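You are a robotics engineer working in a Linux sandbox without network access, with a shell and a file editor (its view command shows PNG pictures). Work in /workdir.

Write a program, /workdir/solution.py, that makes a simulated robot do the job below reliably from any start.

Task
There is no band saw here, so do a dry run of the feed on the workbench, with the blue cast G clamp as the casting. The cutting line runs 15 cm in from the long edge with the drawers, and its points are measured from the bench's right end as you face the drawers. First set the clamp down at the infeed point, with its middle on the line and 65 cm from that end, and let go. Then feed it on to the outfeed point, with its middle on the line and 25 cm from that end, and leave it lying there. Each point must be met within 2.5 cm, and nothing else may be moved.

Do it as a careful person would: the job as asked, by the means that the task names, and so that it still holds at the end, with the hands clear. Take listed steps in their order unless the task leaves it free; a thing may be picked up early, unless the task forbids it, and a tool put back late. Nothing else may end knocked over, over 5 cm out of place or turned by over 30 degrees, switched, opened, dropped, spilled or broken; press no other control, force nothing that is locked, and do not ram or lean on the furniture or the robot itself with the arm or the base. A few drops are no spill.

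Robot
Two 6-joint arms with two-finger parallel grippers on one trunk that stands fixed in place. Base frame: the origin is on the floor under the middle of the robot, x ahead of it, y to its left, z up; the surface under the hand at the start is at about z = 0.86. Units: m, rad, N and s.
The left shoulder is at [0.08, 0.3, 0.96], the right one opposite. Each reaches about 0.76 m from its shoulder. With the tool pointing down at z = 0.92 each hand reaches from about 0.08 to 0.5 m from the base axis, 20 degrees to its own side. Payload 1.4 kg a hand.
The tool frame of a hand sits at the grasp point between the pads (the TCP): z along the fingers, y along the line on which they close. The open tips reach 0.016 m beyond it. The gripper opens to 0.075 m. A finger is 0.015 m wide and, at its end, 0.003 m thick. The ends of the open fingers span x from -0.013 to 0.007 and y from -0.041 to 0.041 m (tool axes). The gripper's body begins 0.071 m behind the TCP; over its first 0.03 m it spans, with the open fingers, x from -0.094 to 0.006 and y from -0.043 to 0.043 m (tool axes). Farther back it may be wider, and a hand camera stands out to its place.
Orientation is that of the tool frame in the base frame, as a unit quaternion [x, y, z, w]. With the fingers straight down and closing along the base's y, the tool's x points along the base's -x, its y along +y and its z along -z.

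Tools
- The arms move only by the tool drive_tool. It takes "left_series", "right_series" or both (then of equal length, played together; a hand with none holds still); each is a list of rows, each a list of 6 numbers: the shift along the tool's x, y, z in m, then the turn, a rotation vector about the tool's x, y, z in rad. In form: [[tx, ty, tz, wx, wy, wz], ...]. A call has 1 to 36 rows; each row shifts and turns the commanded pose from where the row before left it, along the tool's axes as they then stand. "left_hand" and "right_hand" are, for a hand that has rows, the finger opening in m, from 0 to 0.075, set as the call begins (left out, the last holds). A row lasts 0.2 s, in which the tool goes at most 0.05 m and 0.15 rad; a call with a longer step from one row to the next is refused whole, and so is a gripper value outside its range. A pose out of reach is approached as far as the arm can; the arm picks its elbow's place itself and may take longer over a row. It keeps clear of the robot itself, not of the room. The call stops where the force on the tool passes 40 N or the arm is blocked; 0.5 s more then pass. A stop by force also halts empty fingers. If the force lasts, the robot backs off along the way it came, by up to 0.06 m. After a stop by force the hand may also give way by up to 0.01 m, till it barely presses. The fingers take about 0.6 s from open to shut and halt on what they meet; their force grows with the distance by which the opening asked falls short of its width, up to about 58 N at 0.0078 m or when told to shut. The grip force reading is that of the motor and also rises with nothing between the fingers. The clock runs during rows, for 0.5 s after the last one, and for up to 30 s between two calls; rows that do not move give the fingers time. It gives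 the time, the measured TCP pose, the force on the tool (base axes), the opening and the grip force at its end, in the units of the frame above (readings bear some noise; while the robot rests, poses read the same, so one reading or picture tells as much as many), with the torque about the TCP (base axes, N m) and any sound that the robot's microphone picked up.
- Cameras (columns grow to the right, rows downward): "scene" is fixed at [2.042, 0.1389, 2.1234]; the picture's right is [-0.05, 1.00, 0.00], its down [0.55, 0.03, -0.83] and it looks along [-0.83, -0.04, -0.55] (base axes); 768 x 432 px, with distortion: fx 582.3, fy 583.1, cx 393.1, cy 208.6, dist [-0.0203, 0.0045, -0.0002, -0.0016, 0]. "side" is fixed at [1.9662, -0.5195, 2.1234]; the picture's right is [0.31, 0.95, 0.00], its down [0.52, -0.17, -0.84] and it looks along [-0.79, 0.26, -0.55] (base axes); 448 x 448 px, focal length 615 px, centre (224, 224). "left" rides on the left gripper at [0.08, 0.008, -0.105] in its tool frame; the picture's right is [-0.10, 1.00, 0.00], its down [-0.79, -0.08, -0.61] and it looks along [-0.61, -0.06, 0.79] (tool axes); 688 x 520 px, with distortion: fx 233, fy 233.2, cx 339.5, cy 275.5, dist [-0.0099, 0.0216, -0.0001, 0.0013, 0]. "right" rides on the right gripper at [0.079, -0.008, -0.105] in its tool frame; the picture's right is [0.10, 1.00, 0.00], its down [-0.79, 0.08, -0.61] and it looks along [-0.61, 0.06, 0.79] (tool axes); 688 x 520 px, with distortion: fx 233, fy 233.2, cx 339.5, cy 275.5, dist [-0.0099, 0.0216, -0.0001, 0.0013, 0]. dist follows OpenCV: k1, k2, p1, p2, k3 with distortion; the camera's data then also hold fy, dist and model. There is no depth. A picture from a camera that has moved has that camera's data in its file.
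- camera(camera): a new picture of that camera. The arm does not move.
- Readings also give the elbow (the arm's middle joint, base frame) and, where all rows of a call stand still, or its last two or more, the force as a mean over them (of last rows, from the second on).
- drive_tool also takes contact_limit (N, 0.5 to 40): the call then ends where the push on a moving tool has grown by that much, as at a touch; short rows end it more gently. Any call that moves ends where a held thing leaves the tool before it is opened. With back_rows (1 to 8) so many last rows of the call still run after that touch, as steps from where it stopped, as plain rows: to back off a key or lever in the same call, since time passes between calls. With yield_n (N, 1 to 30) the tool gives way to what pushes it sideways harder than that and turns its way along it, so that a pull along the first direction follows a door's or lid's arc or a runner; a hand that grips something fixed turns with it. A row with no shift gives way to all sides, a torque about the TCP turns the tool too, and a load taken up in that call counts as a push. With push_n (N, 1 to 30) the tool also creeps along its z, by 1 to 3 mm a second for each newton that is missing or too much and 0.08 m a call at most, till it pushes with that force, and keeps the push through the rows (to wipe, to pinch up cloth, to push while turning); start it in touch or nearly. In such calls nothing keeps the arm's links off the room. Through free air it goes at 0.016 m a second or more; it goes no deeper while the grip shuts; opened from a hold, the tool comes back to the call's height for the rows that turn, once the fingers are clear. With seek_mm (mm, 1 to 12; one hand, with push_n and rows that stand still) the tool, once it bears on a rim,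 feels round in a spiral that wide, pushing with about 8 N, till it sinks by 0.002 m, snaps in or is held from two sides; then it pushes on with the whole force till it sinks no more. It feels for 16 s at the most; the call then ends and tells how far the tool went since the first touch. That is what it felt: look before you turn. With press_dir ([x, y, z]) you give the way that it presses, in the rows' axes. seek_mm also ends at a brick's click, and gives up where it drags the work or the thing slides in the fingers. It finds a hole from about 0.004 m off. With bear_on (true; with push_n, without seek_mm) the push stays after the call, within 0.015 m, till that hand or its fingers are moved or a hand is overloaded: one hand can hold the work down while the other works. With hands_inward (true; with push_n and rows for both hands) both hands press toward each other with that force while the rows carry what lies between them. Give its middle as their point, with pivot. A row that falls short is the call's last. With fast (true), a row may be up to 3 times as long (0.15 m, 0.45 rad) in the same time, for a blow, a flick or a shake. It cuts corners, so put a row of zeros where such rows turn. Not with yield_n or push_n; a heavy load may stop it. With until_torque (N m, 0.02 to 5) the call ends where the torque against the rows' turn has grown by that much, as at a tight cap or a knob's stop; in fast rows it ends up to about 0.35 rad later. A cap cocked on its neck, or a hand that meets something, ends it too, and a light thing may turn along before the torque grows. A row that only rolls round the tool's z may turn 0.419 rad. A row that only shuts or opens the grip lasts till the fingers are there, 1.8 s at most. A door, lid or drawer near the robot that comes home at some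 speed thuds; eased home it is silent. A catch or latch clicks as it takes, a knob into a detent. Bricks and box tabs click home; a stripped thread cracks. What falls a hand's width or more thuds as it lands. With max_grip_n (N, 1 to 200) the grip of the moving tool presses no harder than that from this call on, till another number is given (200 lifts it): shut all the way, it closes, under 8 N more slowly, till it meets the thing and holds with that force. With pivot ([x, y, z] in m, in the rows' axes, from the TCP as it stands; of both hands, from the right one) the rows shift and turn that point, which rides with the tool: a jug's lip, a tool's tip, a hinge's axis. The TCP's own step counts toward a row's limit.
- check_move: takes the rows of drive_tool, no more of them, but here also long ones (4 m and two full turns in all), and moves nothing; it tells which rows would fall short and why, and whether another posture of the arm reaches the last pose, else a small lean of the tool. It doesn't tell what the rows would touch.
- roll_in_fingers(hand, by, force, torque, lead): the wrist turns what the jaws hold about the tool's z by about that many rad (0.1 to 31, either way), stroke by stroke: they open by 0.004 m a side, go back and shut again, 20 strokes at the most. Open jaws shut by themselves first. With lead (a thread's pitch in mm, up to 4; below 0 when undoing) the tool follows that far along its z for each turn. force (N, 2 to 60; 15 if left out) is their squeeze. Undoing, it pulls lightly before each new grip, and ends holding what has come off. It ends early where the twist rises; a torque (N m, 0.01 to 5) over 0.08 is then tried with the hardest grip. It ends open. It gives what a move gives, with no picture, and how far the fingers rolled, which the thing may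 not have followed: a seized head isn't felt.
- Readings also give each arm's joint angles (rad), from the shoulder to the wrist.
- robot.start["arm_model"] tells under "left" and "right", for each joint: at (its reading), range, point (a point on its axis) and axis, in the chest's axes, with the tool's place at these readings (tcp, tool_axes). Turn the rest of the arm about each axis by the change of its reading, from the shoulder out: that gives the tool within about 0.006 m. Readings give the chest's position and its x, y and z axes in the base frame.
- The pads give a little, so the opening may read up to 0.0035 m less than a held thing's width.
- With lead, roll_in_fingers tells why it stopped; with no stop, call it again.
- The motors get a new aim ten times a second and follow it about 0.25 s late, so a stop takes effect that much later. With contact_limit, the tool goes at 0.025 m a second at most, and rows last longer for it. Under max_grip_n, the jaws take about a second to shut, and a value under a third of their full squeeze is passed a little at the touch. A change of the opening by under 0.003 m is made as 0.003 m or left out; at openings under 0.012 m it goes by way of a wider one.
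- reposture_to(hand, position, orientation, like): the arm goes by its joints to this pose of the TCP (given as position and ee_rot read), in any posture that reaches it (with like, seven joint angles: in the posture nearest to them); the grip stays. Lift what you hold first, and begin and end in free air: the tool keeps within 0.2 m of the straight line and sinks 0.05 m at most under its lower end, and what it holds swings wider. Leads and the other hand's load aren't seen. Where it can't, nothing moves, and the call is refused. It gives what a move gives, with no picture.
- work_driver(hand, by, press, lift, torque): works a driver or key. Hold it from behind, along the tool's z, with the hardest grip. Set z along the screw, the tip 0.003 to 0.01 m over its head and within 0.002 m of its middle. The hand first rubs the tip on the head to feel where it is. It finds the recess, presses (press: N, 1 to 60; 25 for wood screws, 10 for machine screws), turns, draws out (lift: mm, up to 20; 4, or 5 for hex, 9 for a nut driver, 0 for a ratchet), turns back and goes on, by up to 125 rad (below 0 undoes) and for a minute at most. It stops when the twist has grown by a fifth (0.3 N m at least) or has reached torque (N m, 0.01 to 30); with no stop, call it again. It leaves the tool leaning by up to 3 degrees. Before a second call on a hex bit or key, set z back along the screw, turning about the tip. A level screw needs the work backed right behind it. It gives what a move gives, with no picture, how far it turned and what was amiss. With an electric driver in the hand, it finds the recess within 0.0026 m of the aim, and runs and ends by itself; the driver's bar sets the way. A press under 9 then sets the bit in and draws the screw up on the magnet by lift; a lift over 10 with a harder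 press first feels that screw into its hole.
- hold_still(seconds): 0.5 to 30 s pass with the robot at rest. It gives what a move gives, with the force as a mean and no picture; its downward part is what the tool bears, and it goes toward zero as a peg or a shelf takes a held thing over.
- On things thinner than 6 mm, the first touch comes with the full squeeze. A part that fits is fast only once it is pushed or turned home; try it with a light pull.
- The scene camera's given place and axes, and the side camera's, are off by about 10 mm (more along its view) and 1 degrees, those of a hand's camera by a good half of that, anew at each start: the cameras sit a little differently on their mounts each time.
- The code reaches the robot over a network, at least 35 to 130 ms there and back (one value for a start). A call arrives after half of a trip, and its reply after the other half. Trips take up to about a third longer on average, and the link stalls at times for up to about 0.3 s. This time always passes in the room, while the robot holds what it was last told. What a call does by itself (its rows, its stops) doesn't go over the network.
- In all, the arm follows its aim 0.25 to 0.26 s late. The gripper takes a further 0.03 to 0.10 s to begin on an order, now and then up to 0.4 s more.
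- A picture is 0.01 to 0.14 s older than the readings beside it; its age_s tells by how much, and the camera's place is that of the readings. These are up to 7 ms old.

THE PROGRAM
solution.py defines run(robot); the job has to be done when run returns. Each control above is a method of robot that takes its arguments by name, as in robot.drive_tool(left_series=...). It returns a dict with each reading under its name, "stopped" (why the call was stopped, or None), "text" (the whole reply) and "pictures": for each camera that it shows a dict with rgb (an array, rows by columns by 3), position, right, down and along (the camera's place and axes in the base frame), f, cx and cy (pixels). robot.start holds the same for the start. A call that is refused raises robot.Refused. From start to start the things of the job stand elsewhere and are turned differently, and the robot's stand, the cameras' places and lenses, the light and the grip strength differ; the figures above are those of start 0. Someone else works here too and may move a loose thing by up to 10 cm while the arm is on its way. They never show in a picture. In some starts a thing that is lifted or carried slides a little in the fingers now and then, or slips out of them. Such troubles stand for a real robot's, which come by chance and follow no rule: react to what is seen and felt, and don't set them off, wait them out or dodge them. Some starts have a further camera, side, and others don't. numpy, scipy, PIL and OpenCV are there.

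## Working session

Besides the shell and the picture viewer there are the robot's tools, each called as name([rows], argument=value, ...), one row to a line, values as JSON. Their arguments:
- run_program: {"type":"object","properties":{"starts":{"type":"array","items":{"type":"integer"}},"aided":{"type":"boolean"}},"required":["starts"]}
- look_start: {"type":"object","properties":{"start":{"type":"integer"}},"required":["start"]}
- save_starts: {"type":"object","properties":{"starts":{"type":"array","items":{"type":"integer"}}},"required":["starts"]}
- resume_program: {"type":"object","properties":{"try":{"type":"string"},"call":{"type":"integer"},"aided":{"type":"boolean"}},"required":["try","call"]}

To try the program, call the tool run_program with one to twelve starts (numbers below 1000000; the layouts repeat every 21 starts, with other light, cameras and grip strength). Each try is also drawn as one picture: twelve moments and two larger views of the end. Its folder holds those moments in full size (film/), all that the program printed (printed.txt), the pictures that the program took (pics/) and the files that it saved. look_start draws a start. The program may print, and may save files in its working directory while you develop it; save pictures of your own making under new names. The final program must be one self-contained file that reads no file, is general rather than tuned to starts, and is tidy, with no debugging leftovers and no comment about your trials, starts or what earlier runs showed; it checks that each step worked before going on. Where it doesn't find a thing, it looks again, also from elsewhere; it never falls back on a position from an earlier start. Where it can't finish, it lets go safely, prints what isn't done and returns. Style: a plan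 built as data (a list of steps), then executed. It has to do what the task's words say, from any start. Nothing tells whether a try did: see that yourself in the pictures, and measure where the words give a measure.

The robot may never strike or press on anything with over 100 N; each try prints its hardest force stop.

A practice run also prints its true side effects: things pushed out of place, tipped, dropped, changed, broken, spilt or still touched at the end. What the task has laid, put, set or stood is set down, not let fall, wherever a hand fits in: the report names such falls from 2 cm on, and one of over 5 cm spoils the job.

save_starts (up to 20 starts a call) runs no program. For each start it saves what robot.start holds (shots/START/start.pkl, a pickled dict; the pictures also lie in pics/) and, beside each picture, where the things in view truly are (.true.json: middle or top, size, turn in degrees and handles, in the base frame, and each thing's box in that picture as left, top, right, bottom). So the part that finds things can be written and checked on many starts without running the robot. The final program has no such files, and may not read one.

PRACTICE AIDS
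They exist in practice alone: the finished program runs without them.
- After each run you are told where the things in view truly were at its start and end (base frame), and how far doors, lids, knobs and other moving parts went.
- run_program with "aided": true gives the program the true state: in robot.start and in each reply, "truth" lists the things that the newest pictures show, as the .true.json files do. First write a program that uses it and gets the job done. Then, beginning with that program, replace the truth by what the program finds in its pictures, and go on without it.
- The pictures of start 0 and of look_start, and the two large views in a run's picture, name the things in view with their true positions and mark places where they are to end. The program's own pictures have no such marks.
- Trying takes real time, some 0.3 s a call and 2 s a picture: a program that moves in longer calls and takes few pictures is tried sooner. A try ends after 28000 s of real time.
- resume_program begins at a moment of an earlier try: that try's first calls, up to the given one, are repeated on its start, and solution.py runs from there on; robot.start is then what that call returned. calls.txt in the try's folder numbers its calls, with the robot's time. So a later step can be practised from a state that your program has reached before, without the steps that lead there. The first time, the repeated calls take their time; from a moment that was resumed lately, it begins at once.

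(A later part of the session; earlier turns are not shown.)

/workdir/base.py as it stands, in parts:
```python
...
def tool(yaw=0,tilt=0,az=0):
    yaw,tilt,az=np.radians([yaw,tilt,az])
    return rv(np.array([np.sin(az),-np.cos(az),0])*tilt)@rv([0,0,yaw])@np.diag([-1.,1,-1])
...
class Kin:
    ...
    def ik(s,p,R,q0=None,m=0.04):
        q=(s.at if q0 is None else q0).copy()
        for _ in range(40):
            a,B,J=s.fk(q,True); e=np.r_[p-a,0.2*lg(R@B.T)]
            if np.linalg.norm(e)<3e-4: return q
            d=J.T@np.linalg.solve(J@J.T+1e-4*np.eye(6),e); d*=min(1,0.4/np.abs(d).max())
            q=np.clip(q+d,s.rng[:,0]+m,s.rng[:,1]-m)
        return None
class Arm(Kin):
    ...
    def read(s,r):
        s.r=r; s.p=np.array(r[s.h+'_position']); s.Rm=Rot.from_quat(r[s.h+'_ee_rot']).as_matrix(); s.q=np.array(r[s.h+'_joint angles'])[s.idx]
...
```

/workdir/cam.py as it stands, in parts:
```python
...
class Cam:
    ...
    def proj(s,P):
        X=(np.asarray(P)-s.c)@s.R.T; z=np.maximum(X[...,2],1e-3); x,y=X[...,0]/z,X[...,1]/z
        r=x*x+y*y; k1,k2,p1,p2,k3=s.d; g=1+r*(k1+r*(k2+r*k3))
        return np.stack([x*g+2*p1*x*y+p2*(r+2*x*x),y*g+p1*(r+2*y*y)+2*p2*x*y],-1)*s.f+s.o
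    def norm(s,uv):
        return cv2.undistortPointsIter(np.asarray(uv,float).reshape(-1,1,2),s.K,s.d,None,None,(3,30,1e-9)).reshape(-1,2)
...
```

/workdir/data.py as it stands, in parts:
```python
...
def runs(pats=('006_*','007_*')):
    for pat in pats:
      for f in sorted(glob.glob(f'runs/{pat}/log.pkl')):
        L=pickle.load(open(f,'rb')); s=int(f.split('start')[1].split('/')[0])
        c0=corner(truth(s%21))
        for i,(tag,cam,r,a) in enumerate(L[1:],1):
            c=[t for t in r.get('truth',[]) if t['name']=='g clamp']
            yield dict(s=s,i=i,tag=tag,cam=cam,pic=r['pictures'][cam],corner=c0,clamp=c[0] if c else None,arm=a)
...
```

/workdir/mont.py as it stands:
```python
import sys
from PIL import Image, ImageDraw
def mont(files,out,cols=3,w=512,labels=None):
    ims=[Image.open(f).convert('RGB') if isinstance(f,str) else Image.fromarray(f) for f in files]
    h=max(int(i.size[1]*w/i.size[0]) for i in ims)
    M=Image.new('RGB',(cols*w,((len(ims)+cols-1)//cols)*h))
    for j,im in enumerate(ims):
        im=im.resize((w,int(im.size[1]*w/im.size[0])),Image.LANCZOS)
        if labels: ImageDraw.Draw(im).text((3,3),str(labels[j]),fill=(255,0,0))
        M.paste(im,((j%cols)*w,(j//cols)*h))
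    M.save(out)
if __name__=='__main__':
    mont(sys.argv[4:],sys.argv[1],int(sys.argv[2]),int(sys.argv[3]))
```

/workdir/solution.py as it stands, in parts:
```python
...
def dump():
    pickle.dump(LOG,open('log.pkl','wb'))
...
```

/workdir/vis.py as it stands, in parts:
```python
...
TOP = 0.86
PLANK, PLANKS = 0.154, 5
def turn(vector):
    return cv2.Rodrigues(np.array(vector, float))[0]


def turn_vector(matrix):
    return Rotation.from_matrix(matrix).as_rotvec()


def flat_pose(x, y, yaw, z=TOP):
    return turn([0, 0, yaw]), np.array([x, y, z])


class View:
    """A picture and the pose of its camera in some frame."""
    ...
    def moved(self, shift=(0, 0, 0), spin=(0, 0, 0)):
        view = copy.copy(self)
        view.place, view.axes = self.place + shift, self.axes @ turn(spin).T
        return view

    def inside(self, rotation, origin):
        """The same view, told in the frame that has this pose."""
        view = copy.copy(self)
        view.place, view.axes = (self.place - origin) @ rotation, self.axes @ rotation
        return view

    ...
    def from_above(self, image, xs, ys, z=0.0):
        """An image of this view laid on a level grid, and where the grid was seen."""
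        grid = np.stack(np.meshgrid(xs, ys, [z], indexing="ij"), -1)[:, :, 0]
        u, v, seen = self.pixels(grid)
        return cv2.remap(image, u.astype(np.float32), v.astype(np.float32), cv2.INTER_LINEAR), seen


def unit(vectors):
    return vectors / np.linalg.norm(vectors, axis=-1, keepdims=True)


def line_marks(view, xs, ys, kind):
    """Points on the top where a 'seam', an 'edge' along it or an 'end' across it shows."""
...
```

View /workdir/a.png

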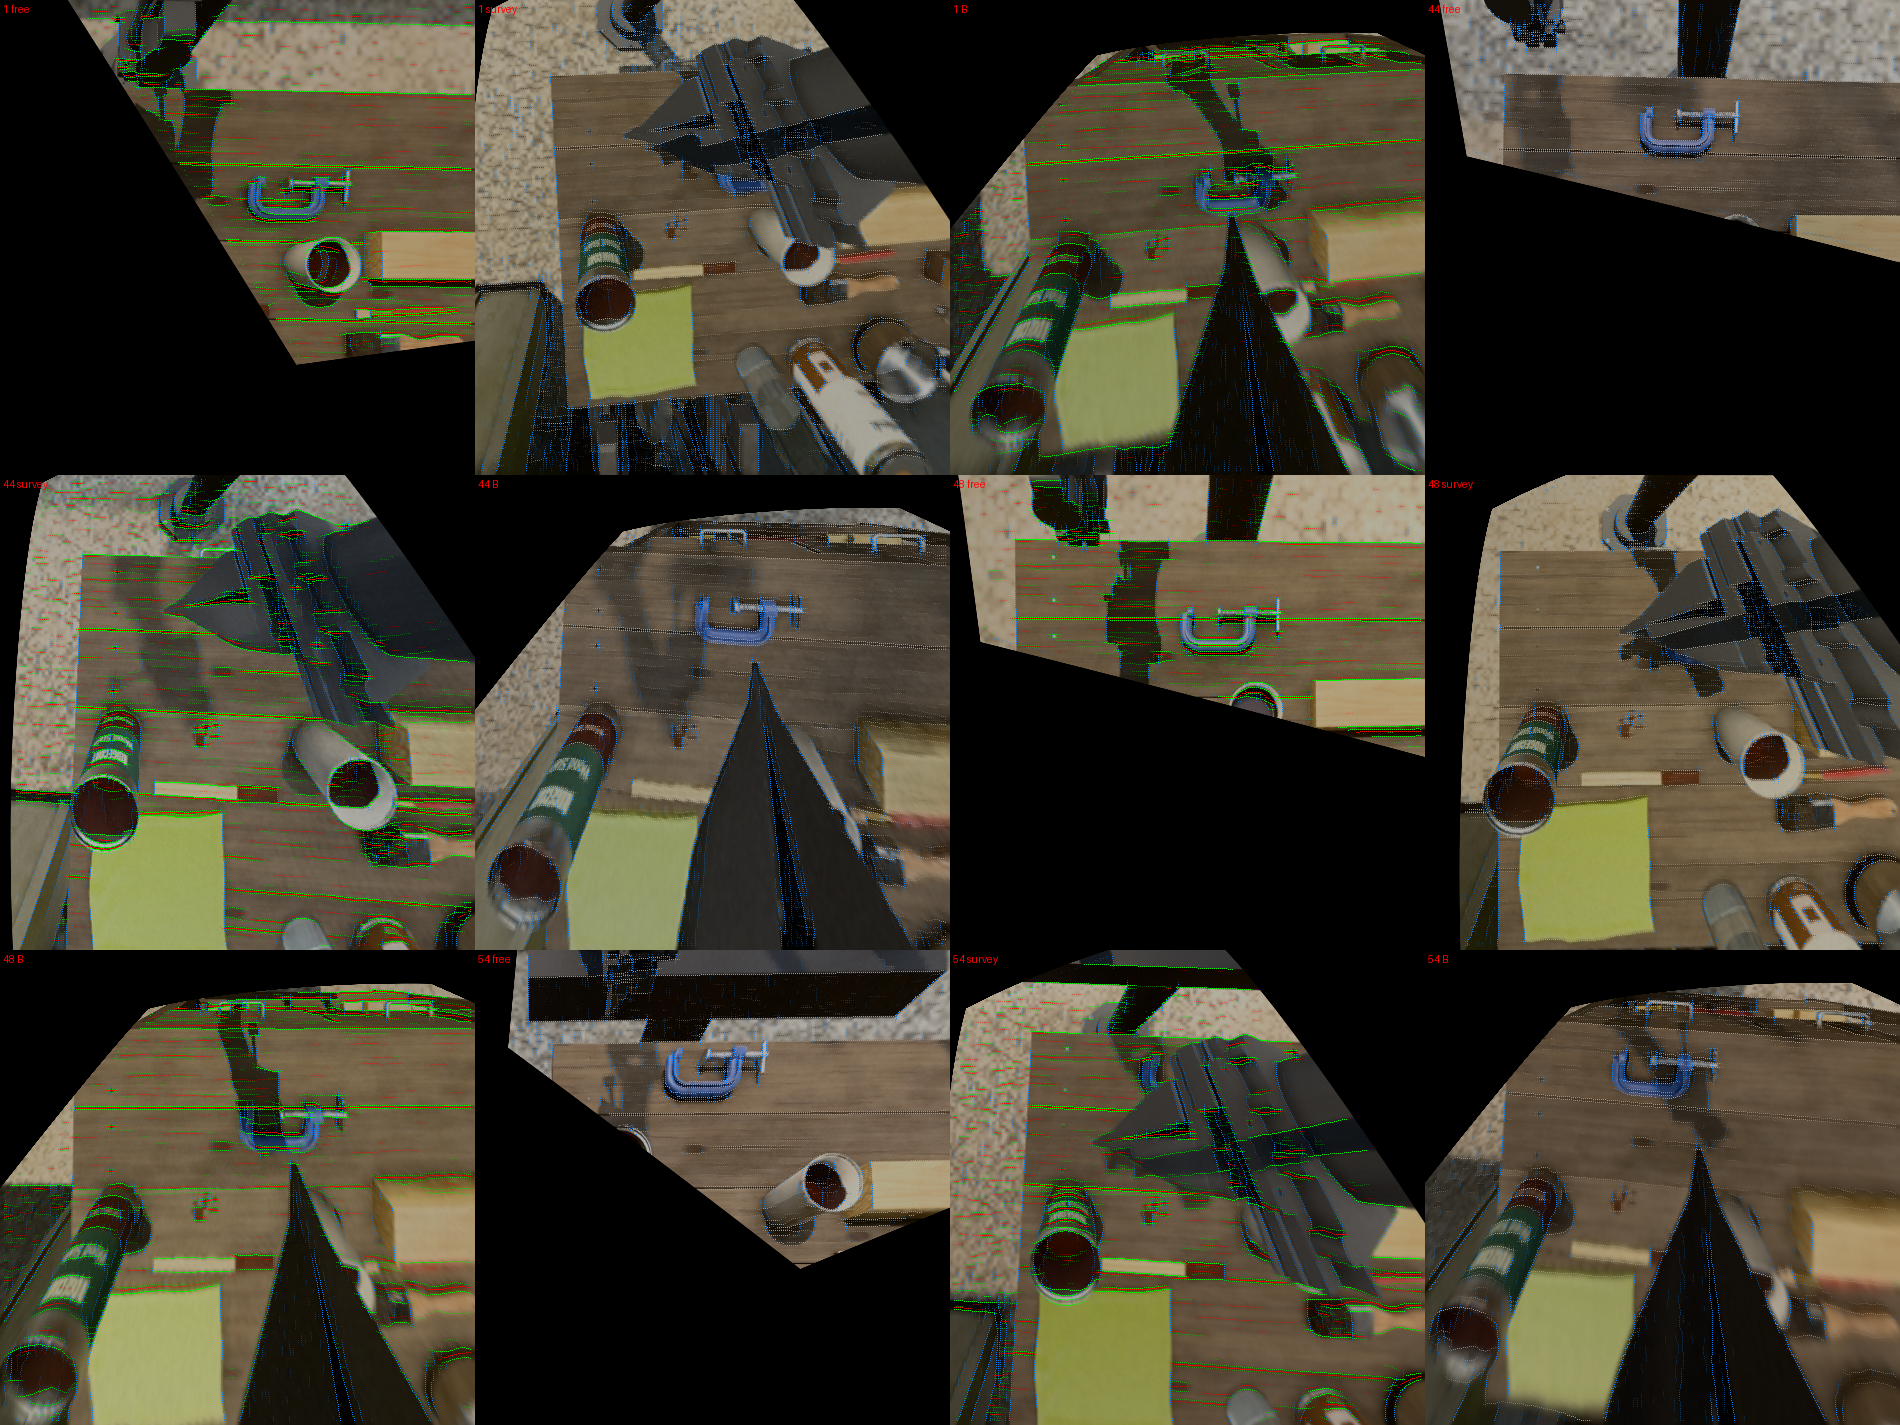

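```bash
cd /workdir; cat > reg.py <<'E'
from vis import *
DBG={}

def angle_profile(rays, weights, step):
    """How many marks lie at each angle from the vertical, seen along the bench."""
    angle = np.arctan2(rays[:, 0], -rays[:, 2])
    return np.bincount(((angle + np.pi) / step).astype(int), weights, int(2 * np.pi / step) + 2)


def plank_direction(rays, weights, reach, step):
    """The turn of the camera that makes the marks line up along the bench."""
    def sharpness(spin, width):
        profile = angle_profile(rays @ turn(spin).T, weights, width / 2)
        return np.sum((ndimage.gaussian_filter1d(profile, 1) - ndimage.uniform_filter1d(profile, 15))**2)

    best = np.zeros(3)
    for span, count, width in ((reach, 25, 3 * step), (reach / 8, 13, step)):
        offsets = np.linspace(-span, span, count)
        best = max((best + (a, 0, b) for a in offsets for b in offsets), key=lambda s: sharpness(s, width))
    return best


def register(view, pivot, doubt, over=True):
    xs, ys = np.arange(-0.1 - 2*doubt[0], 0.8, 0.002), np.arange(-0.1 - 2*doubt[1], 0.9, 0.002)
    marks = {}
    for kind in ("seam", "edge", "end"):
        points, weights = line_marks(view, xs, ys, kind)
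        marks[kind] = unit(points - view.place), weights
    step = 1 / view.lens[0, 0]
    rays, weights = (np.concatenate(pair) for pair in zip(marks["seam"], marks["edge"]))
    spin = plank_direction(rays, weights, 3 * max(doubt[3], doubt[5]), step)

    def profile(kind):
        rays, weights = marks[kind]
        raw = angle_profile(rays @ turn(spin).T, weights, step / 2)
        sharp = ndimage.uniform_filter1d(raw, 3) - ndimage.median_filter(ndimage.uniform_filter1d(raw, 3), 41)
        return np.sqrt(np.maximum(ndimage.maximum_filter1d(sharp, 3), 0))

    seams, edges = profile("seam"), profile("edge")
    pitch, dx, dz = np.meshgrid(np.arange(-3, 3, 0.05) * doubt[4], np.arange(-3*doubt[0], 3*doubt[0], 0.001),
                                np.linspace(-2, 2, 5) * doubt[2], indexing="ij")
    lever = turn(spin) @ (view.place - pivot)
    x = pivot[0] + lever[0] + pitch * lever[2] + dx
    z = pivot[2] + lever[2] - pitch * lever[0] + dz
    score = -0.15 * ((pitch / doubt[4])**2 + (dx / doubt[0])**2 + (dz / doubt[2])**2)
    lines = [k for k in range(PLANKS + 1) if k or over]
    for k in lines:
        at = ((np.arctan2(k * PLANK - x, z) + pitch + np.pi) / (step / 2)).astype(int)
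        score += (edges if k in (0, PLANKS) else seams)[at]
    best = np.unravel_index(score.argmax(), score.shape)
    DBG['score']=score[best]; DBG['second']=score[np.abs(dx-dx[best])>0.03].max(initial=0)
    pose = np.r_[dx[best], 0, dz[best], turn_vector(turn([0, pitch[best], 0]) @ turn(spin))]

    def camera(pose):
        return view.moved(pose[:3] + (turn(pose[3:]) - np.eye(3)) @ (view.place - pivot), pose[3:])

    def on_top(pose, rays):
        place, rays = camera(pose).place, rays @ turn(pose[3:]).T
        return place - rays * place[2] / np.minimum(rays[:, 2:], -0.01)

    rays, weights = marks["end"]
    a, b, _ = on_top(pose, rays).T
    keep = (a > 0) & (a < 0.5) & (np.abs(b) < 0.02 + 3 * doubt[1])
    votes = np.array([np.histogram(b[keep] - slope * (a[keep] - 0.15), np.arange(-0.3, 0.3, 0.001), weights=weights[keep])[0]
                      for slope in np.arange(-0.06, 0.06, 0.004)])
    votes = ndimage.uniform_filter1d(votes, 4, axis=1) * 4
    i, j = np.unravel_index(votes.argmax(), votes.shape)
    DBG['end']=votes[i,j]; DBG['end2']=votes[:,np.abs(np.arange(votes.shape[1])-j)>15].max(); DBG['slope']=-0.06+0.004*i
    on_end = keep & (np.abs(b - (0.004 * i - 0.06) * (a - 0.15) - (0.001 * j - 0.3)) < 0.003)
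    pose[1] -= 0.001 * j - 0.3

    def misses(pose, rays, point, direction):
        return rays @ turn(pose[3:]).T @ unit(np.cross(point - camera(pose).place, direction)) / step

    for gate in (2.5, 1.5, 1.2):
        groups = [(marks["end"][0][on_end], marks["end"][1][on_end], (0, 0, 0), (1, 0, 0))]
        for k in lines:
            rays, weights = marks["edge" if k in (0, PLANKS) else "seam"]
            line = (k * PLANK, 0, 0), (0, 1, 0)
            near = (np.abs(misses(pose, rays, *line)) < gate) & (on_top(pose, rays)[:, 1] > 0)
            groups.append((rays[near], weights[near], *line))
        fit = least_squares(lambda p: np.concatenate([p / doubt] + [0.5 * w * misses(p, r, *line) for r, w, *line in groups]), pose, x_scale=0.01)
        pose = fit.x
    DBG['n']=[int(g[1].sum()) for g in groups]; DBG['pose']=pose; DBG['groups']=[on_top(pose,g[0]) for g in groups]
    DBG['sd']=np.sqrt(np.diag(np.linalg.inv(fit.jac.T@fit.jac)))
    return camera(pose)
E
cat > t2.py <<'E'
from reg import *; import data,sys,time,pickle
from mont import mont
np.set_printoptions(suppress=True,linewidth=200)
ims=[];lab=[]; out={}
tags=sys.argv[1].split(',')
D=[d for d in data.runs() if d['tag'] in tags and (d['i']<6 or len(sys.argv)>2)]
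for d in D:
    t=time.time()
    fr=flat_pose(*d['corner'],0)
    v=View(d['pic']).inside(*fr)
    if d['cam'] in('scene','side'): piv=v.place; doubt=np.r_[0.015,0.015,0.01,0.02,0.02,0.02]
    else: piv=np.array(d['arm'][d['cam']+'_position'])-fr[1]; doubt=np.r_[0.012,0.012,0.007,0.05,0.05,0.05]
    if d['tag']=='survey': doubt[:2]=0.05
    v=register(v,piv,doubt,d['tag'] not in 'AB')
    out[d['s'],d['i']]=(v.place,v.axes)
    p=DBG['pose']
    print(d['s'],d['tag'],(p[:3]*1000).round(0),np.degrees(p[3:]).round(1),DBG['n'],'sd',(DBG['sd'][:3]*1000).round(1),*[round(float(DBG[k]),2) for k in('score','second','end','end2','slope')],round(time.time()-t,1))
    xs,ys=np.arange(-0.1,0.8,0.002),np.arange(-0.1,0.85,0.002)
    o,seen=v.from_above(v.rgb,xs,ys)
    for P in DBG['groups']:
        i,j=np.round((P[:,:2]+0.1)/0.002).astype(int).T; k=(i>=0)&(i<450)&(j>=0)&(j<475); o[i[k],j[k]]=(255,0,0)
    ims.append(o); lab.append(f"{d['s']} {d['tag']}")
mont(ims,'a.png',4,475,lab)
E
python3 t2.py survey; cp a.png b.png; python3 t2.py A,B
```

```text
1 survey [-7. -7. 16.] [ 1.8 -3.1 -2.3] [113, 70, 55, 89, 41, 58, 177] sd [0.5 0.9 1.1] 19.35 14.7 113.01 31.02 0.03 0.3
7 survey [-5.  5.  5.] [-0.3 -1.8  2.9] [112, 125, 84, 70, 72, 116, 169] sd [0.4 0.7 0.6] 32.18 25.26 111.88 40.74 0.0 0.3
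42 survey [-8.  0.  9.] [-0.5 -1.8  1.3] [114, 110, 61, 65, 99, 113, 143] sd [0.5 0.7 0.7] 29.91 23.17 114.84 26.24 -0.0 0.3
44 survey [ 1.  1. 10.] [-1.8  3.2  1.1] [121, 65, 68, 111, 134, 137, 0] sd [0.6 1.  1. ] 27.76 22.21 120.01 43.48 0.0 0.3
47 survey [0. 9. 6.] [ 0.  -2.7  0.2] [115, 89, 65, 104, 23, 28, 137] sd [0.4 0.9 0.7] 24.38 16.93 115.5 31.63 0.0 0.2
48 survey [ 5. -2.  0.] [ 0.6  1.2 -0.3] [113, 97, 64, 155, 90, 103, 37] sd [0.5 1.  0.6] 29.4 22.14 111.95 27.25 0.0 0.3
50 survey [-6. -4.  1.] [0.3 0.1 0.8] [125, 25, 48, 97, 76, 42, 97] sd [0.5 0.9 1.2] 24.98 24.29 125.31 33.5 -0.0 0.3
52 survey [-7.  2. 10.] [ 3.1 -3.3 -2.2] [111, 139, 67, 70, 52, 73, 148] sd [0.5 0.7 0.6] 28.37 21.45 109.95 45.68 -0.0 0.2
53 survey [ 6. -2.  1.] [-0.5  3.2  3.6] [130, 78, 51, 130, 114, 111, 0] sd [0.6 0.9 0.7] 26.61 20.55 128.33 46.62 0.01 0.2
54 survey [-2. -1.  2.] [-0.7  3.1  2.5] [125, 110, 51, 86, 90, 123, 0] sd [0.7 0.7 0.7] 25.37 22.82 125.17 26.4 0.0 0.2
57 survey [-2. -3.  3.] [ 1.2  2.9 -1.5] [132, 75, 66, 98, 79, 88, 0] sd [0.6 1.  1. ] 23.01 19.12 132.17 42.33 0.01 0.2
59 survey [-7. -3.  4.] [ 1.4 -0.5 -1.8] [120, 64, 51, 99, 68, 98, 177] sd [0.4 0.8 1. ] 27.7 18.93 120.29 26.43 -0.02 0.2
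1 A [-15.  -1.  10.] [ 0.8 -0.9 -1.9] [115, 217, 55, 17, 20, 71] sd [2.2 2.4 4.3] 19.2 13.96 115.88 28.32 -0.01 0.2
1 B [-16.   4.   7.] [ 1.3 -0.8 -2.2] [59, 216, 46, 19, 18, 90] sd [2.8 5.3 4.3] 20.98 12.82 57.19 14.18 -0.01 0.2
7 A [ -6.  -3. -10.] [-1.9 -7.1  3.7] [91, 217, 62, 65, 18, 70] sd [2.  2.1 3.6] 19.62 15.2 91.68 31.94 -0.06 0.2
7 B [-6. 15.  7.] [-0.1 -3.8  2.9] [37, 217, 77, 23, 21, 109] sd [2.3 4.5 3.7] 21.87 15.59 36.62 14.5 -0.02 0.2
42 A [ -5.  -8. -14.] [-0.8 -6.   2. ] [93, 181, 109, 48, 10, 63] sd [1.8 1.7 3. ] 18.39 14.7 92.95 18.64 -0.05 0.2
42 B [ -9. -15.   0.] [ 1.7 -4.4  2.8] [42, 189, 92, 16, 0, 121] sd [2.4 3.9 3.5] 18.42 14.63 41.11 15.48 0.01 0.2
44 A [ -3. -17. -17.] [ 0.5 -0.7  2.3] [122, 191, 129, 70, 1, 13] sd [1.7 1.9 3.7] 19.08 11.31 121.98 34.31 -0.02 0.2
44 B [-5. -1.  6.] [-2.8  2.3  0.7] [63, 182, 99, 16, 19, 0] sd [2.  5.  4.2] 18.0 14.26 62.45 14.73 -0.01 0.2
47 A [ 3. -0. 13.] [-1.5 -2.6  0.5] [103, 171, 81, 7, 14, 51] sd [1.6 2.2 3.6] 17.56 11.23 102.17 23.82 -0.0 0.2
47 B [5. 2. 7.] [ 0.4 -3.6  0.5] [45, 174, 43, 33, 13, 89] sd [2.4 4.6 3.9] 19.47 14.27 43.62 11.23 -0.02 0.2
48 A [-4. -1.  3.] [ 1.2  0.7 -0. ] [125, 216, 51, 12, 14, 32] sd [2.1 2.6 4.4] 17.22 13.15 125.58 24.61 -0.01 0.2
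48 B [-32.  18.  -8.] [-0.1 -4.3 -0.2] [29, 216, 49, 1, 29, 34] sd [3.5 6.5 4.7] 17.63 17.07 22.26 14.0 -0.06 0.2
50 A [-12.  -1.  11.] [1.4 0.1 2. ] [119, 220, 73, 11, 21, 62] sd [1.8 2.  3.8] 19.05 13.24 119.93 36.35 -0.0 0.2
50 B [-15. -15.  -4.] [ 1.2 -0.2  2.7] [52, 223, 59, 9, 0, 20] sd [2.7 5.9 4.6] 16.65 11.69 51.07 12.94 -0.04 0.2
52 A [-19. -51.   7.] [-2.3 -5.6 -4.6] [32, 193, 42, 15, 13, 39] sd [2.5 3.2 4.7] 15.18 13.83 26.47 20.0 -0.06 0.2
52 B [-8.  1. 10.] [ 2.7 -2.2 -2.3] [63, 196, 38, 18, 15, 99] sd [2.6 5.  4.3] 19.53 15.22 62.57 11.11 -0.01 0.2
53 A [ -4. -10. -12.] [ 1.  -3.4  5.4] [102, 224, 89, 37, 3, 55] sd [1.8 1.8 3.3] 19.03 14.88 101.22 24.9 -0.05 0.2
53 B [-7. -3.  2.] [-0.1  0.1  4.9] [41, 209, 58, 8, 4, 92] sd [2.5 5.9 4.1] 17.92 15.69 41.42 9.54 0.02 0.2
54 A [-6.  3.  8.] [-0.3  0.7  3. ] [118, 223, 60, 2, 9, 17] sd [1.9 3.  4.7] 16.32 12.71 118.1 36.15 -0.01 0.2
54 B [-7.  2.  5.] [-1.9  0.9  3. ] [56, 205, 40, 2, 10, 37] sd [2.7 6.9 4.5] 18.08 13.68 56.78 16.83 0.0 0.2
57 A [-27. -48.  -2.] [-4.8 -2.2 -7. ] [22, 191, 26, 8, 15, 25] sd [3.  7.4 5.3] 15.11 11.35 18.65 16.79 -0.06 0.2
57 B [-27.  -6.  -6.] [ 1.2 -1.3 -0.2] [30, 205, 38, 1, 7, 25] sd [3.9 8.4 5.1] 15.03 13.1 21.0 15.48 -0.06 0.2
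59 A [-7.  1.  9.] [ 1.4  0.6 -1.1] [122, 206, 81, 24, 22, 54] sd [1.7 2.  3.5] 20.66 12.8 121.37 32.39 -0.01 0.2
59 B [ -1. -42.   8.] [6.5 2.4 3.5] [21, 212, 65, 53, 0, 18] sd [2.3 4.6 5. ] 16.61 13.71 18.41 14.8 0.01 0.2
```

```bash
cd /workdir; cat > posesearch.py <<'E'
from base import *; from cam import Cam
import sys
np.set_printoptions(suppress=True)
hand=sys.argv[1]
d=pickle.load(open('shots/0/start.pkl','rb')); K=Kin(d,hand); C=Cam(d['pictures'][hand])
p0,R0=np.array(d[hand+'_position']),Rot.from_quat(d[hand+'_ee_rot']).as_matrix()
ct=R0.T@(C.c-p0); Rt=C.R@R0
poly=np.array([[330,235],[355,235],[410,340],[440,385],[445,520],[205,520],[205,385],[270,350]],np.float32)
if hand=='left': poly[:,0]=679-poly[:,0]
def at(p,R):
    C.c=p+R@ct; C.R=Rt@R.T; return C
def margin(C,P):
    if (((P-C.c)@C.R[2])<0.05).any(): return -999
    uv=C.proj(P); m=np.minimum(np.minimum(uv[:,0],688-uv[:,0]),np.minimum(uv[:,1],520-uv[:,1]))
    return min(m.min(),min(-cv2.pointPolygonTest(poly,(float(a),float(b)),True) for a,b in uv))
rng=np.random.default_rng(0)
for x0,y0 in ((0.31,-0.48),(0.41,-0.38)):
  for yaw0 in ((50,100) if hand=='right' else (-50,-100)):
    B=np.array([[0,0],[0.15,0],[0.3,0],[0.11,0.7],[0.2,0.7],[0.2,0.55],[0.2,0.3],[0.2,0.15],[0.0,0.2],[0.0,0.5],[0.2,0.45]])
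    P=np.c_[B+[x0,y0],np.full(len(B),0.86)]
    best=(-1e9,None)
    for it in range(9000):
        v=np.array([x0+0.1,y0+(0.25 if hand=='right' else 0.5),1.1,yaw0,30,0])+rng.normal(size=6)*[.08,.1,.06,20,12,50] if it<3000 else best[1]+rng.normal(size=6)*np.array([.01,.01,.01,2,2,5])
        R=tool(*v[3:]); c=at(v[:3],R); m=margin(c,P); sc=min(m,35)+1500*min(0,c.c[0]-x0-0.01)-40*np.linalg.norm(c.c-[x0+.15,y0+.65,.86])**2/(c.c[2]-.86)
        if sc>best[0] and K.ik(v[:3],R,None,0.08) is not None: best=(sc,v,m,c.c-[x0,y0,0.86],c.proj(P[[0,2,3,4]]))
    print(x0,y0,(best[1]-[x0,y0,0,0,0,0]).round(2),round(best[2]),best[3].round(2),best[4].round(0).tolist(),K.ik(best[1][:3],tool(*best[1][3:])).round(2))
E
python3 posesearch.py right & python3 posesearch.py left > l.txt; wait; cat l.txt
```

```text
0.31 -0.48 [  0.11   0.11   1.21  57.11  43.08 -34.39] 38 [0.01 0.08 0.43] [[622.0, 38.0], [378.0, 166.0], [547.0, 481.0], [493.0, 454.0]] [ 0.09  0.16  0.9   1.45  2.02 -1.05]
0.31 -0.48 [  0.01   0.46   1.05 180.56  35.85 -21.98] 36 [0.02 0.5  0.31] [[549.0, 271.0], [572.0, 97.0], [57.0, 155.0], [38.0, 47.0]] [ 1.18  0.27  1.48  1.39  2.2  -1.98]
0.41 -0.38 [  0.11   0.05   1.16  54.79  40.34 -26.97] 38 [0.01 0.01 0.37] [[641.0, 42.0], [366.0, 178.0], [554.0, 478.0], [500.0, 452.0]] [ 0.14  0.56  0.54  1.44  1.95 -0.94]
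0.41 -0.38 [  0.05   0.25   0.98 140.99  50.37 -17.66] 19 [0.01 0.24 0.25] [[636.0, 208.0], [441.0, 23.0], [22.0, 432.0], [19.0, 362.0]] [ 0.74  0.2   2.01  0.39  2.3  -1.93]
0.31 -0.48 [  0.19   0.67   0.97 -38.5   15.81 -62.44] 36 [0.12 0.75 0.19] [[52.0, 311.0], [202.0, 352.0], [291.0, 42.0], [383.0, 158.0]] [ 0.2   0.79  0.74  1.43  1.36 -0.45]
0.31 -0.48 [  0.18   0.68   0.98 -43.38  21.03 -46.68] 36 [0.11 0.76 0.19] [[75.0, 324.0], [220.0, 345.0], [271.0, 48.0], [373.0, 148.0]] [ 0.2   0.54  1.14  1.16  1.36 -0.52]
0.41 -0.38 [  0.16   0.66   1.   -44.05  24.16 -28.69] 35 [0.07 0.74 0.21] [[64.0, 342.0], [220.0, 346.0], [289.0, 37.0], [378.0, 129.0]] [ 0.03  0.87  0.49  1.4   1.38 -0.71]
0.41 -0.38 [   0.04    0.46    1.11 -149.97   28.5    -3.01] 35 [0.05 0.5  0.37] [[505.0, 337.0], [575.0, 200.0], [141.0, 119.0], [158.0, 39.0]] [ 0.71  0.3   1.14  1.29  1.87 -1.97]
```

```bash
cd /workdir; python3 - <<'E'
s=open('posesearch.py').read()
s=s[:s.index('rng=np')]+'''rng=np.random.default_rng(int(sys.argv[2]))
sg=1 if hand=='right' else -1
B=np.array([[0.02,0],[0.15,0],[0.3,0],[0.1,0.72],[0.2,0.72],[0.35,0.6],[0.35,0.2],[0.0,0.2],[0.0,0.4],[0.0,0.6]])
P=np.concatenate([np.c_[B+c,np.full(len(B),0.86)] for c in ((0.31,-0.48),(0.41,-0.38),(0.31,-0.38),(0.41,-0.46))])
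best=(-1e9,None)
for it in range(14000):
    v=np.array([0.4,-0.02,1.12,sg*150,30,0])+rng.normal(size=6)*[.06,.08,.06,15,12,40] if it<4000 else best[1]+rng.normal(size=6)*np.array([.01,.01,.01,2,2,5])*rng.random()
    R=tool(*v[3:]); c=at(v[:3],R); m=margin(c,P); sc=min(m,45)+1500*min(0,c.c[0]-0.43)-60*(c.c[2]-.86)
    if sc>best[0] and K.ik(v[:3],R,None,0.1) is not None: best=(sc,v,m,c.c)
print(hand,best[1].round(2),round(best[2]),best[3].round(2),K.ik(best[1][:3],tool(*best[1][3:])).round(2))
'''
open('ps2.py','w').write(s)
E
for k in 0 1; do python3 ps2.py right $k & python3 ps2.py left $k; wait; done
```

```text
left [   0.42    0.14    1.15 -142.53   27.76  -11.57] -29 [0.43 0.2  1.27] [ 0.59  0.12  1.15  1.42  1.75 -1.94]
right [  0.42  -0.05   1.08 159.81  33.13 -20.72] -29 [ 0.43 -0.04  1.22] [ 0.89  0.4   1.13  1.41  2.12 -1.95]
left [   0.42    0.13    1.14 -144.47   28.56   -8.44] -30 [0.43 0.17 1.27] [ 0.65  0.14  1.17  1.39  1.8  -1.92]
right [  0.42  -0.05   1.09 160.55  32.63 -20.32] -28 [ 0.43 -0.04  1.22] [ 0.9   0.41  1.1   1.44  2.11 -1.96]
```

```bash
cd /workdir; python3 - <<'E'
s=open('posesearch.py').read()
s=s[:s.index('rng=np')]+'''rng=np.random.default_rng(int(sys.argv[2]))
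sg=1 if hand=='right' else -1
B=np.array([[0.02,0],[0.15,0],[0.31,0],[0.11,0.71],[0.2,0.71],[0.31,0.45],[0.31,0.2],[0.0,0.15],[0.0,0.7],[0.1,0.15],[0.1,0.3],[0.1,0.4],[0.1,0.5]])
P=np.c_[B,np.full(len(B),0.86)]
CS=[(0.31,-0.48),(0.41,-0.38),(0.31,-0.38),(0.41,-0.48)]
best=(-1e9,None)
for it in range(12000):
    v=np.array([0.05,0.45,1.12,sg*140,30,0])+rng.normal(size=6)*[.06,.12,.06,25,12,40] if it<5000 else best[1]+rng.normal(size=6)*np.array([.01,.01,.01,2,2,5])*rng.random()
    R=tool(*v[3:]); c=at(v[:3],R); m=margin(c,P); sc=min(m,30)+1500*min(0,c.c[0]-0.01)-30*np.linalg.norm(c.c-[.15,0,.86])**2/(c.c[2]-.86)
    if sc>best[0] and all(K.ik(v[:3]+[*k,0],R,None,0.08) is not None for k in CS): best=(sc,v,m,c.c,c.proj(P[[0,2,3,4,8]]).round().tolist())
print(hand,best[1].round(2),round(best[2]),best[3].round(2),best[4],K.ik(best[1][:3]+[0.36,-0.43,0],tool(*best[1][3:])).round(2))
'''
open('ps2.py','w').write(s)
E
for k in 0 1 2; do python3 ps2.py right $k & python3 ps2.py left $k; wait; done
```

```text
right [  0.03   0.44   1.09 155.29  45.49 -10.68] 6 [0.01 0.43 1.22] [[682.0, 206.0], [584.0, 30.0], [185.0, 296.0], [175.0, 246.0], [203.0, 362.0]] [ 1.08  0.41  1.24  1.19  2.32 -1.75]
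left [   0.02    0.36    1.04 -162.37   39.02    1.9 ] 30 [0.01 0.37 1.17] [[563.0, 316.0], [596.0, 125.0], [39.0, 144.0], [50.0, 65.0], [31.0, 239.0]] [ 1.14  0.53  1.17  1.14  2.19 -1.8 ]
right [  0.02   0.23   1.07 133.44  38.85 -33.71] 30 [0.01 0.22 1.2 ] [[473.0, 177.0], [344.0, 30.0], [72.0, 432.0], [38.0, 386.0], [118.0, 487.0]] [ 0.71 -0.04  1.76  1.21  2.22 -1.69]
left [   0.01    0.36    1.03 -162.64   38.58    4.48] 32 [0.01 0.37 1.16] [[588.0, 320.0], [630.0, 109.0], [39.0, 137.0], [50.0, 56.0], [32.0, 235.0]] [ 1.14  0.55  1.18  1.14  2.2  -1.78]
right [  0.02   0.36   1.09 150.18  41.01 -17.94] 16 [0.01 0.35 1.22] [[579.0, 188.0], [494.0, 16.0], [131.0, 317.0], [113.0, 266.0], [158.0, 379.0]] [ 0.98  0.19  1.46  1.25  2.25 -1.73]
left [   0.01    0.36    1.04 -162.92   37.29    2.61] 33 [0.01 0.38 1.17] [[575.0, 310.0], [618.0, 108.0], [43.0, 137.0], [50.0, 54.0], [40.0, 234.0]] [ 1.14  0.52  1.18  1.16  2.17 -1.79]
```

```bash
cd /workdir; cat > arm.py <<'E'
from vis import *

OPEN = 0.042
SCREW = np.array([-0.024, 0.005, 0.0135])


class Trouble(Exception):
    """An attempt went wrong, but may be made again."""


def tool_pose(yaw, lean_x=0.0, lean_y=0.0):
    """A tool that points down, turned by yaw, with its tips leant towards x and y (degrees)."""
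    return turn(np.radians([lean_y, -lean_x, 0])) @ turn([0, 0, np.radians(yaw)]) @ np.diag([-1.0, 1, -1])


class Arm:
    """One arm: its kinematics, its last readings and the pose that it was last told."""

    def __init__(self, robot, side):
        self.robot, self.side = robot, side
        model, chest = robot.start["arm_model"][side], np.array(robot.start["chest position"])
        self.joints = [i for i, (low, high) in enumerate(model["range"]) if high > low]
        self.home, self.range, self.points, self.axes = (
            np.array(model[key])[self.joints] for key in ("at", "range", "point", "axis"))
        self.points, self.axes = self.points + chest, unit(self.axes)
        self.tool = model["tcp"] + chest, Rotation.from_matrix(np.transpose(model["tool_axes"])).as_matrix()
        self.note(robot.start)
        self.aim = self.position, self.rotation

    def note(self, reply):
        self.r = reply
        self.position = np.array(reply[self.side + "_position"])
        self.rotation = Rotation.from_quat(reply[self.side + "_ee_rot"]).as_matrix()
        self.angles = np.array(reply[self.side + "_joint angles"])[self.joints]
        self.opening = reply[self.side + "_grip_width"]

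    def forward(self, angles):
        """The tool's position and rotation at these joint angles, and their Jacobian."""
        rotation, shift, points, axes = np.eye(3), np.zeros(3), [], []
        for point, axis, angle in zip(self.points, self.axes, angles - self.home):
            points.append(rotation @ point + shift)
            axes.append(rotation @ axis)
            rotation = rotation @ turn(axis * angle)
            shift = points[-1] - rotation @ point
        position = rotation @ self.tool[0] + shift
        return position, rotation @ self.tool[1], np.c_[np.cross(axes, position - points), 0.2 * np.array(axes)].T

    def solve(self, position, rotation, margin=0.08):
        """Joint angles for a pose, this far inside their ranges, or None."""
        angles = self.home.copy()
        for _ in range(40):
            now, turned, jacobian = self.forward(angles)
            miss = np.r_[position - now, 0.2 * turn_vector(rotation @ turned.T)]
            if np.linalg.norm(miss) < 3e-4:
                return angles
            step = jacobian.T @ np.linalg.solve(jacobian @ jacobian.T + 1e-4 * np.eye(6), miss)
            angles = np.clip(angles + step * min(1, 0.4 / np.abs(step).max()),
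                             self.range[:, 0] + margin, self.range[:, 1] - margin)
        return None

    def play(self, poses, grip=None, **options):
        """Drive through the poses. Returns why the arm was stopped, or None."""
        if grip is not None:
            options[self.side + "_hand"] = grip
        for first in range(0, len(poses), 36):
            rows = []
            for position, rotation in poses[first:first + 36]:
                rows.append([*map(float, (position - self.aim[0]) @ self.aim[1]),
                             *map(float, turn_vector(self.aim[1].T @ rotation))])
                self.aim = position, rotation
            reply = self.robot.drive_tool(**{self.side + "_series": rows}, **options)
            self.note(reply)
            print(self.side[0],len(rows),'aim',self.aim[0].round(3),'err',((self.position-self.aim[0])*1000).round(0),np.degrees(turn_vector(self.rotation@self.aim[1].T)).round(1),'F',reply[self.side+'_contact_force'],'w',self.opening,'t',reply['time'],reply['stopped'] or '',[l for l in reply['text'].split('\n') if not l.startswith(('left','right','chest','time'))] or '')
            if reply["stopped"]:
                self.aim = self.position, self.rotation
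                return reply["stopped"]
        return None

    def line(self, position, rotation=None, pace=0.03, **options):
        start, turned = self.aim
        spin = np.zeros(3) if rotation is None else turn_vector(rotation @ turned.T)
        count = int(max(np.linalg.norm(position - start) / pace, np.linalg.norm(spin) / 0.1)) + 1
        return self.play([(start + (position - start) * t, turn(spin * t) @ turned)
                          for t in np.arange(1, count + 1) / count], **options)

    def swing(self, position, rotation, **options):
        start, end = self.solve(*self.aim, margin=0), self.solve(position, rotation)
        if end is None: raise Trouble("out of reach")
        start = self.angles if start is None else start
        count = int(np.abs(end - start).max() / 0.14) + 1
        while True:
            poses = [self.forward(start + (end - start) * t)[:2] for t in np.arange(1, count + 1) / count]
            if all(np.linalg.norm(b[0] - a[0]) < 0.045 and np.linalg.norm(turn_vector(a[1].T @ b[1])) < 0.14
                   for a, b in zip([self.aim] + poses, poses)):
                return self.play(poses, **options)
            count += 1

    def settle(self, position, within=0.003, axes=(1, 1, 1), rounds=3):
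        """Shift the aim till the readings are at this position."""
        for _ in range(rounds):
            miss = (position - self.position) * axes
            if np.linalg.norm(miss) < within:
                break
            self.line(position + np.clip(self.aim[0] + miss - position, -0.025, 0.025), pace=0.01)

    def grip(self, opening):
        self.play([self.aim] * 3, grip=opening)
E
cat > exp.py <<'E'
import pickle
LOG=[]
def snap(robot,cam,tag='',arm=None):
    r=robot.camera(camera=cam); LOG.append((tag,cam,r,arm and arm.r)); return r
def thing(r,n='g clamp'):
    return next((t for t in r['truth'] if t['name']==n),None)
def run(robot):
    try: run2(robot)
    except Exception as e: print('EXC',repr(e))
    pickle.dump(LOG,open('log.pkl','wb'))
def grasp_pose(c,yaw,flip,lean,roll):
    Q=turn([0,0,yaw]); R=Q@tool_pose(flip,roll,lean)
    g=np.r_[c[:2],TOP]+Q@SCREW
    return g,R
def depth(R,w):
    return max(-(R@[x,y,0.016])[2] for x in (-0.013,0.007) for y in (-w/2-0.003,w/2+0.003))
def at(g,R,w,clear=0.001):
    z=TOP+depth(R,w)+clear
    return g+R[:,2]*(z-g[2])/R[2,2]
def move(robot,arms,goal,lift):
    for tries in range(3):
        c=thing(snap(robot,'scene','pre')) or thing(snap(robot,'left','pre',arms[0])); yaw=np.radians(c['yaw']+90)
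        best=None
        for lean,roll in sorted(((l,r) for l in range(-30,31,10) for r in range(0,36,5)),key=lambda a:a[0]**2+3*a[1]**2):
            for A,flip in zip(arms,(-90,90)):
                g,R=grasp_pose(c['centre'],yaw,flip,lean,roll); g2,R2=grasp_pose(goal,0,flip,lean,roll)
                if all(A.solve(at(a,b,OPEN)+[0,0,h],b) is not None for a,b in ((g,R),(g2,R2)) for h in (0,0.06)): best=A;break
            if best: break
        print('PLAN',A.side,lean,roll,best)
        A.swing(at(g,R,OPEN)+[0,0,0.06],R,grip=OPEN); r=snap(robot,A.side,'hover',A)
        A.line(at(g,R,OPEN)+[0,0,0.033]); A.settle(at(g,R,OPEN)+[0,0,0.033]); r=snap(robot,A.side,'low',A)
        if thing(r)['centre']==c['centre']: break
        A.line(at(g,R,OPEN)+[0,0,0.06]); A.swing(*PARK[A.side])
    A.line(A.aim[0]-[0,0,0.033],pace=0.01,contact_limit=18); A.settle(at(g,R,OPEN),rounds=1); r=snap(robot,A.side,'down',A); print('DOWN',at(g,R,OPEN),A.position)
    A.line(A.aim[0]+at(g,R,0.02)-at(g,R,OPEN),grip=0.022); A.grip(0.0); p0=A.position; print('SHUT',thing(snap(robot,A.side,'shut',A)),p0)
    up=np.array([0,0,lift]); e=at(g2,R2,0.02)
    if lift: A.line(p0+up,R,pace=0.012); print('UP',thing(snap(robot,A.side,'lifted',A)))
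    A.line(e+up,R2,pace=0.02)
    if lift: A.line(e,R2,pace=0.008)
    A.settle(e,axes=(1,1,0)); print('SET',thing(snap(robot,A.side,'placed',A)),goal)
    A.grip(OPEN); A.line(A.position+[0,0,0.06],pace=0.015); print('FREE',thing(snap(robot,A.side,'after',A)))
    A.swing(*PARK[A.side])
PARK={'left':(np.array([0.28,0.48,1.0]),tool_pose(-20,10,5)),'right':(np.array([0.28,-0.52,1.0]),tool_pose(20,10,-5))}
def views(robot,L,R,x0,y0):
    L.swing(np.array([x0+0.04,y0+0.46,1.10]),tool_pose(-148,32,-2),grip=0.0); snap(robot,'left','C',L)
    L.swing(np.array([x0+0.015,y0+0.40,1.06]),tool_pose(-157,37,0)); snap(robot,'left','D',L)
    L.swing(*PARK['left'])
    R.swing(np.array([x0+0.02,y0+0.30,1.09]),tool_pose(138,37,-17),grip=0.0); snap(robot,'right','E',R)
    R.swing(*PARK['right'])
def run2(robot):
    LOG.append(('start','',robot.start,robot.start))
    T={t['name']:t for t in robot.start['truth']}
    x0,y0=np.array(T['short perch rail']['centre'][:2])-[0.325,0.89] if 'short perch rail' in T else np.array(T['stain cup']['centre'][:2])-[0.35,0.46]
    L,R=Arm(robot,'left'),Arm(robot,'right')
    for A in (L,R): A.line(A.position+[0,0,0.08],grip=0.0)
    L.swing(*PARK['left'])
    R.swing(np.array([0.48,-0.26,1.07]),tool_pose(90,22,-25)); snap(robot,'right','survey',R)
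    R.swing(*PARK['right']); snap(robot,'scene','free')
    views(robot,L,R,x0,y0)
    move(robot,(L,R),np.array([x0+0.15,y0+0.65]),0.045)
    views(robot,L,R,x0,y0)
    move(robot,(L,R),np.array([x0+0.15,0.0]),0.0)
    move(robot,(L,R),np.array([x0+0.15,y0+0.25]),0.0)
    views(robot,L,R,x0,y0)
    R.line(R.aim[0]+[0,0,0.15]); print(R.r['text'])
E
cat > mk.sh <<'E'
cat "$@" | grep -v '^from \(vis\|reg\|arm\|clamp\) import' > solution.py
E
sh mk.sh vis.py arm.py exp.py
python3 - <<'E'
from arm import *; import pickle,types
d=pickle.load(open('shots/0/start.pkl','rb')); rb=types.SimpleNamespace(start=d); L,R=Arm(rb,'left'),Arm(rb,'right')
for x0 in (.31,.41):
  for y0 in (-.38,-.48):
    print([A.solve(np.array(p),tool_pose(*o)) is not None for A,p,o in ((L,[x0+0.04,y0+0.46,1.10],(-148,32,-2)),(L,[x0+0.015,y0+0.40,1.06],(-157,37,0)),(R,[x0+0.02,y0+0.30,1.09],(138,37,-17)),(R,[0.48,-0.26,1.07],(90,22,-25)),(L,[0.28,0.48,1.0],(-20,10,5)),(R,[0.28,-0.52,1.0],(20,10,-5)))])
E
```

```text
[True, True, False, True, True, True]
[True, True, True, True, True, True]
[True, True, True, True, True, True]
[True, True, True, True, True, True]
```

```bash
cd /workdir; sed -i 's/np.array(\[x0+0.02,y0+0.30,1.09\]),tool_pose(138,37,-17)/np.array([x0+0.02,y0+0.30,1.08]),tool_pose(138,39,-15)/' exp.py; sh mk.sh vis.py arm.py exp.py; python3 - <<'E'
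from arm import *; import pickle,types
d=pickle.load(open('shots/0/start.pkl','rb')); rb=types.SimpleNamespace(start=d); L,R=Arm(rb,'left'),Arm(rb,'right')
for x0 in (.31,.41):
  for y0 in (-.38,-.48):
    print(R.solve(np.array([x0+0.02,y0+0.30,1.08]),tool_pose(138,39,-15)))
E
sed -i "s/^            print(self.side\[0\]/            OUT.append(' '.join(map(str,(self.side[0]/; s/'time'))\] or '')$/'time'))] or ''))))/" solution.py; sed -i "s/^LOG=\[\]/LOG=[];OUT=[]\ndef print(*a): OUT.append(' '.join(map(str,a)))/; s/    pickle.dump(LOG,open('log.pkl','wb'))/    pickle.dump(LOG,open('log.pkl','wb')); open('out.txt','w').write('\\\\n'.join(OUT))/" solution.py; python3 -c "import solution"; grep -n "OUT" solution.py | cut -c1-150
```

```text
[ 1.10437766  0.16185306  1.53038188  1.36072282  2.29575512 -1.33770193]
[ 0.9116535  -0.20785762  1.89941568  1.19725706  2.26312817 -1.58854766]
[ 0.86403396  0.32682183  1.33451999  1.19073757  2.25011625 -1.64734422]
[ 0.65041349  0.01213126  1.72069491  0.96947229  2.17358659 -1.89653962]
168:            OUT.append(' '.join(map(str,(self.side[0],len(rows),'aim',self.aim[0].round(3),'err',((self.position-self.aim[0])*1000).round(0),np.de
204:LOG=[];OUT=[]
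205:def print(*a): OUT.append(' '.join(map(str,a)))
213:    pickle.dump(LOG,open('log.pkl','wb')); open('out.txt','w').write('\n'.join(OUT))
```

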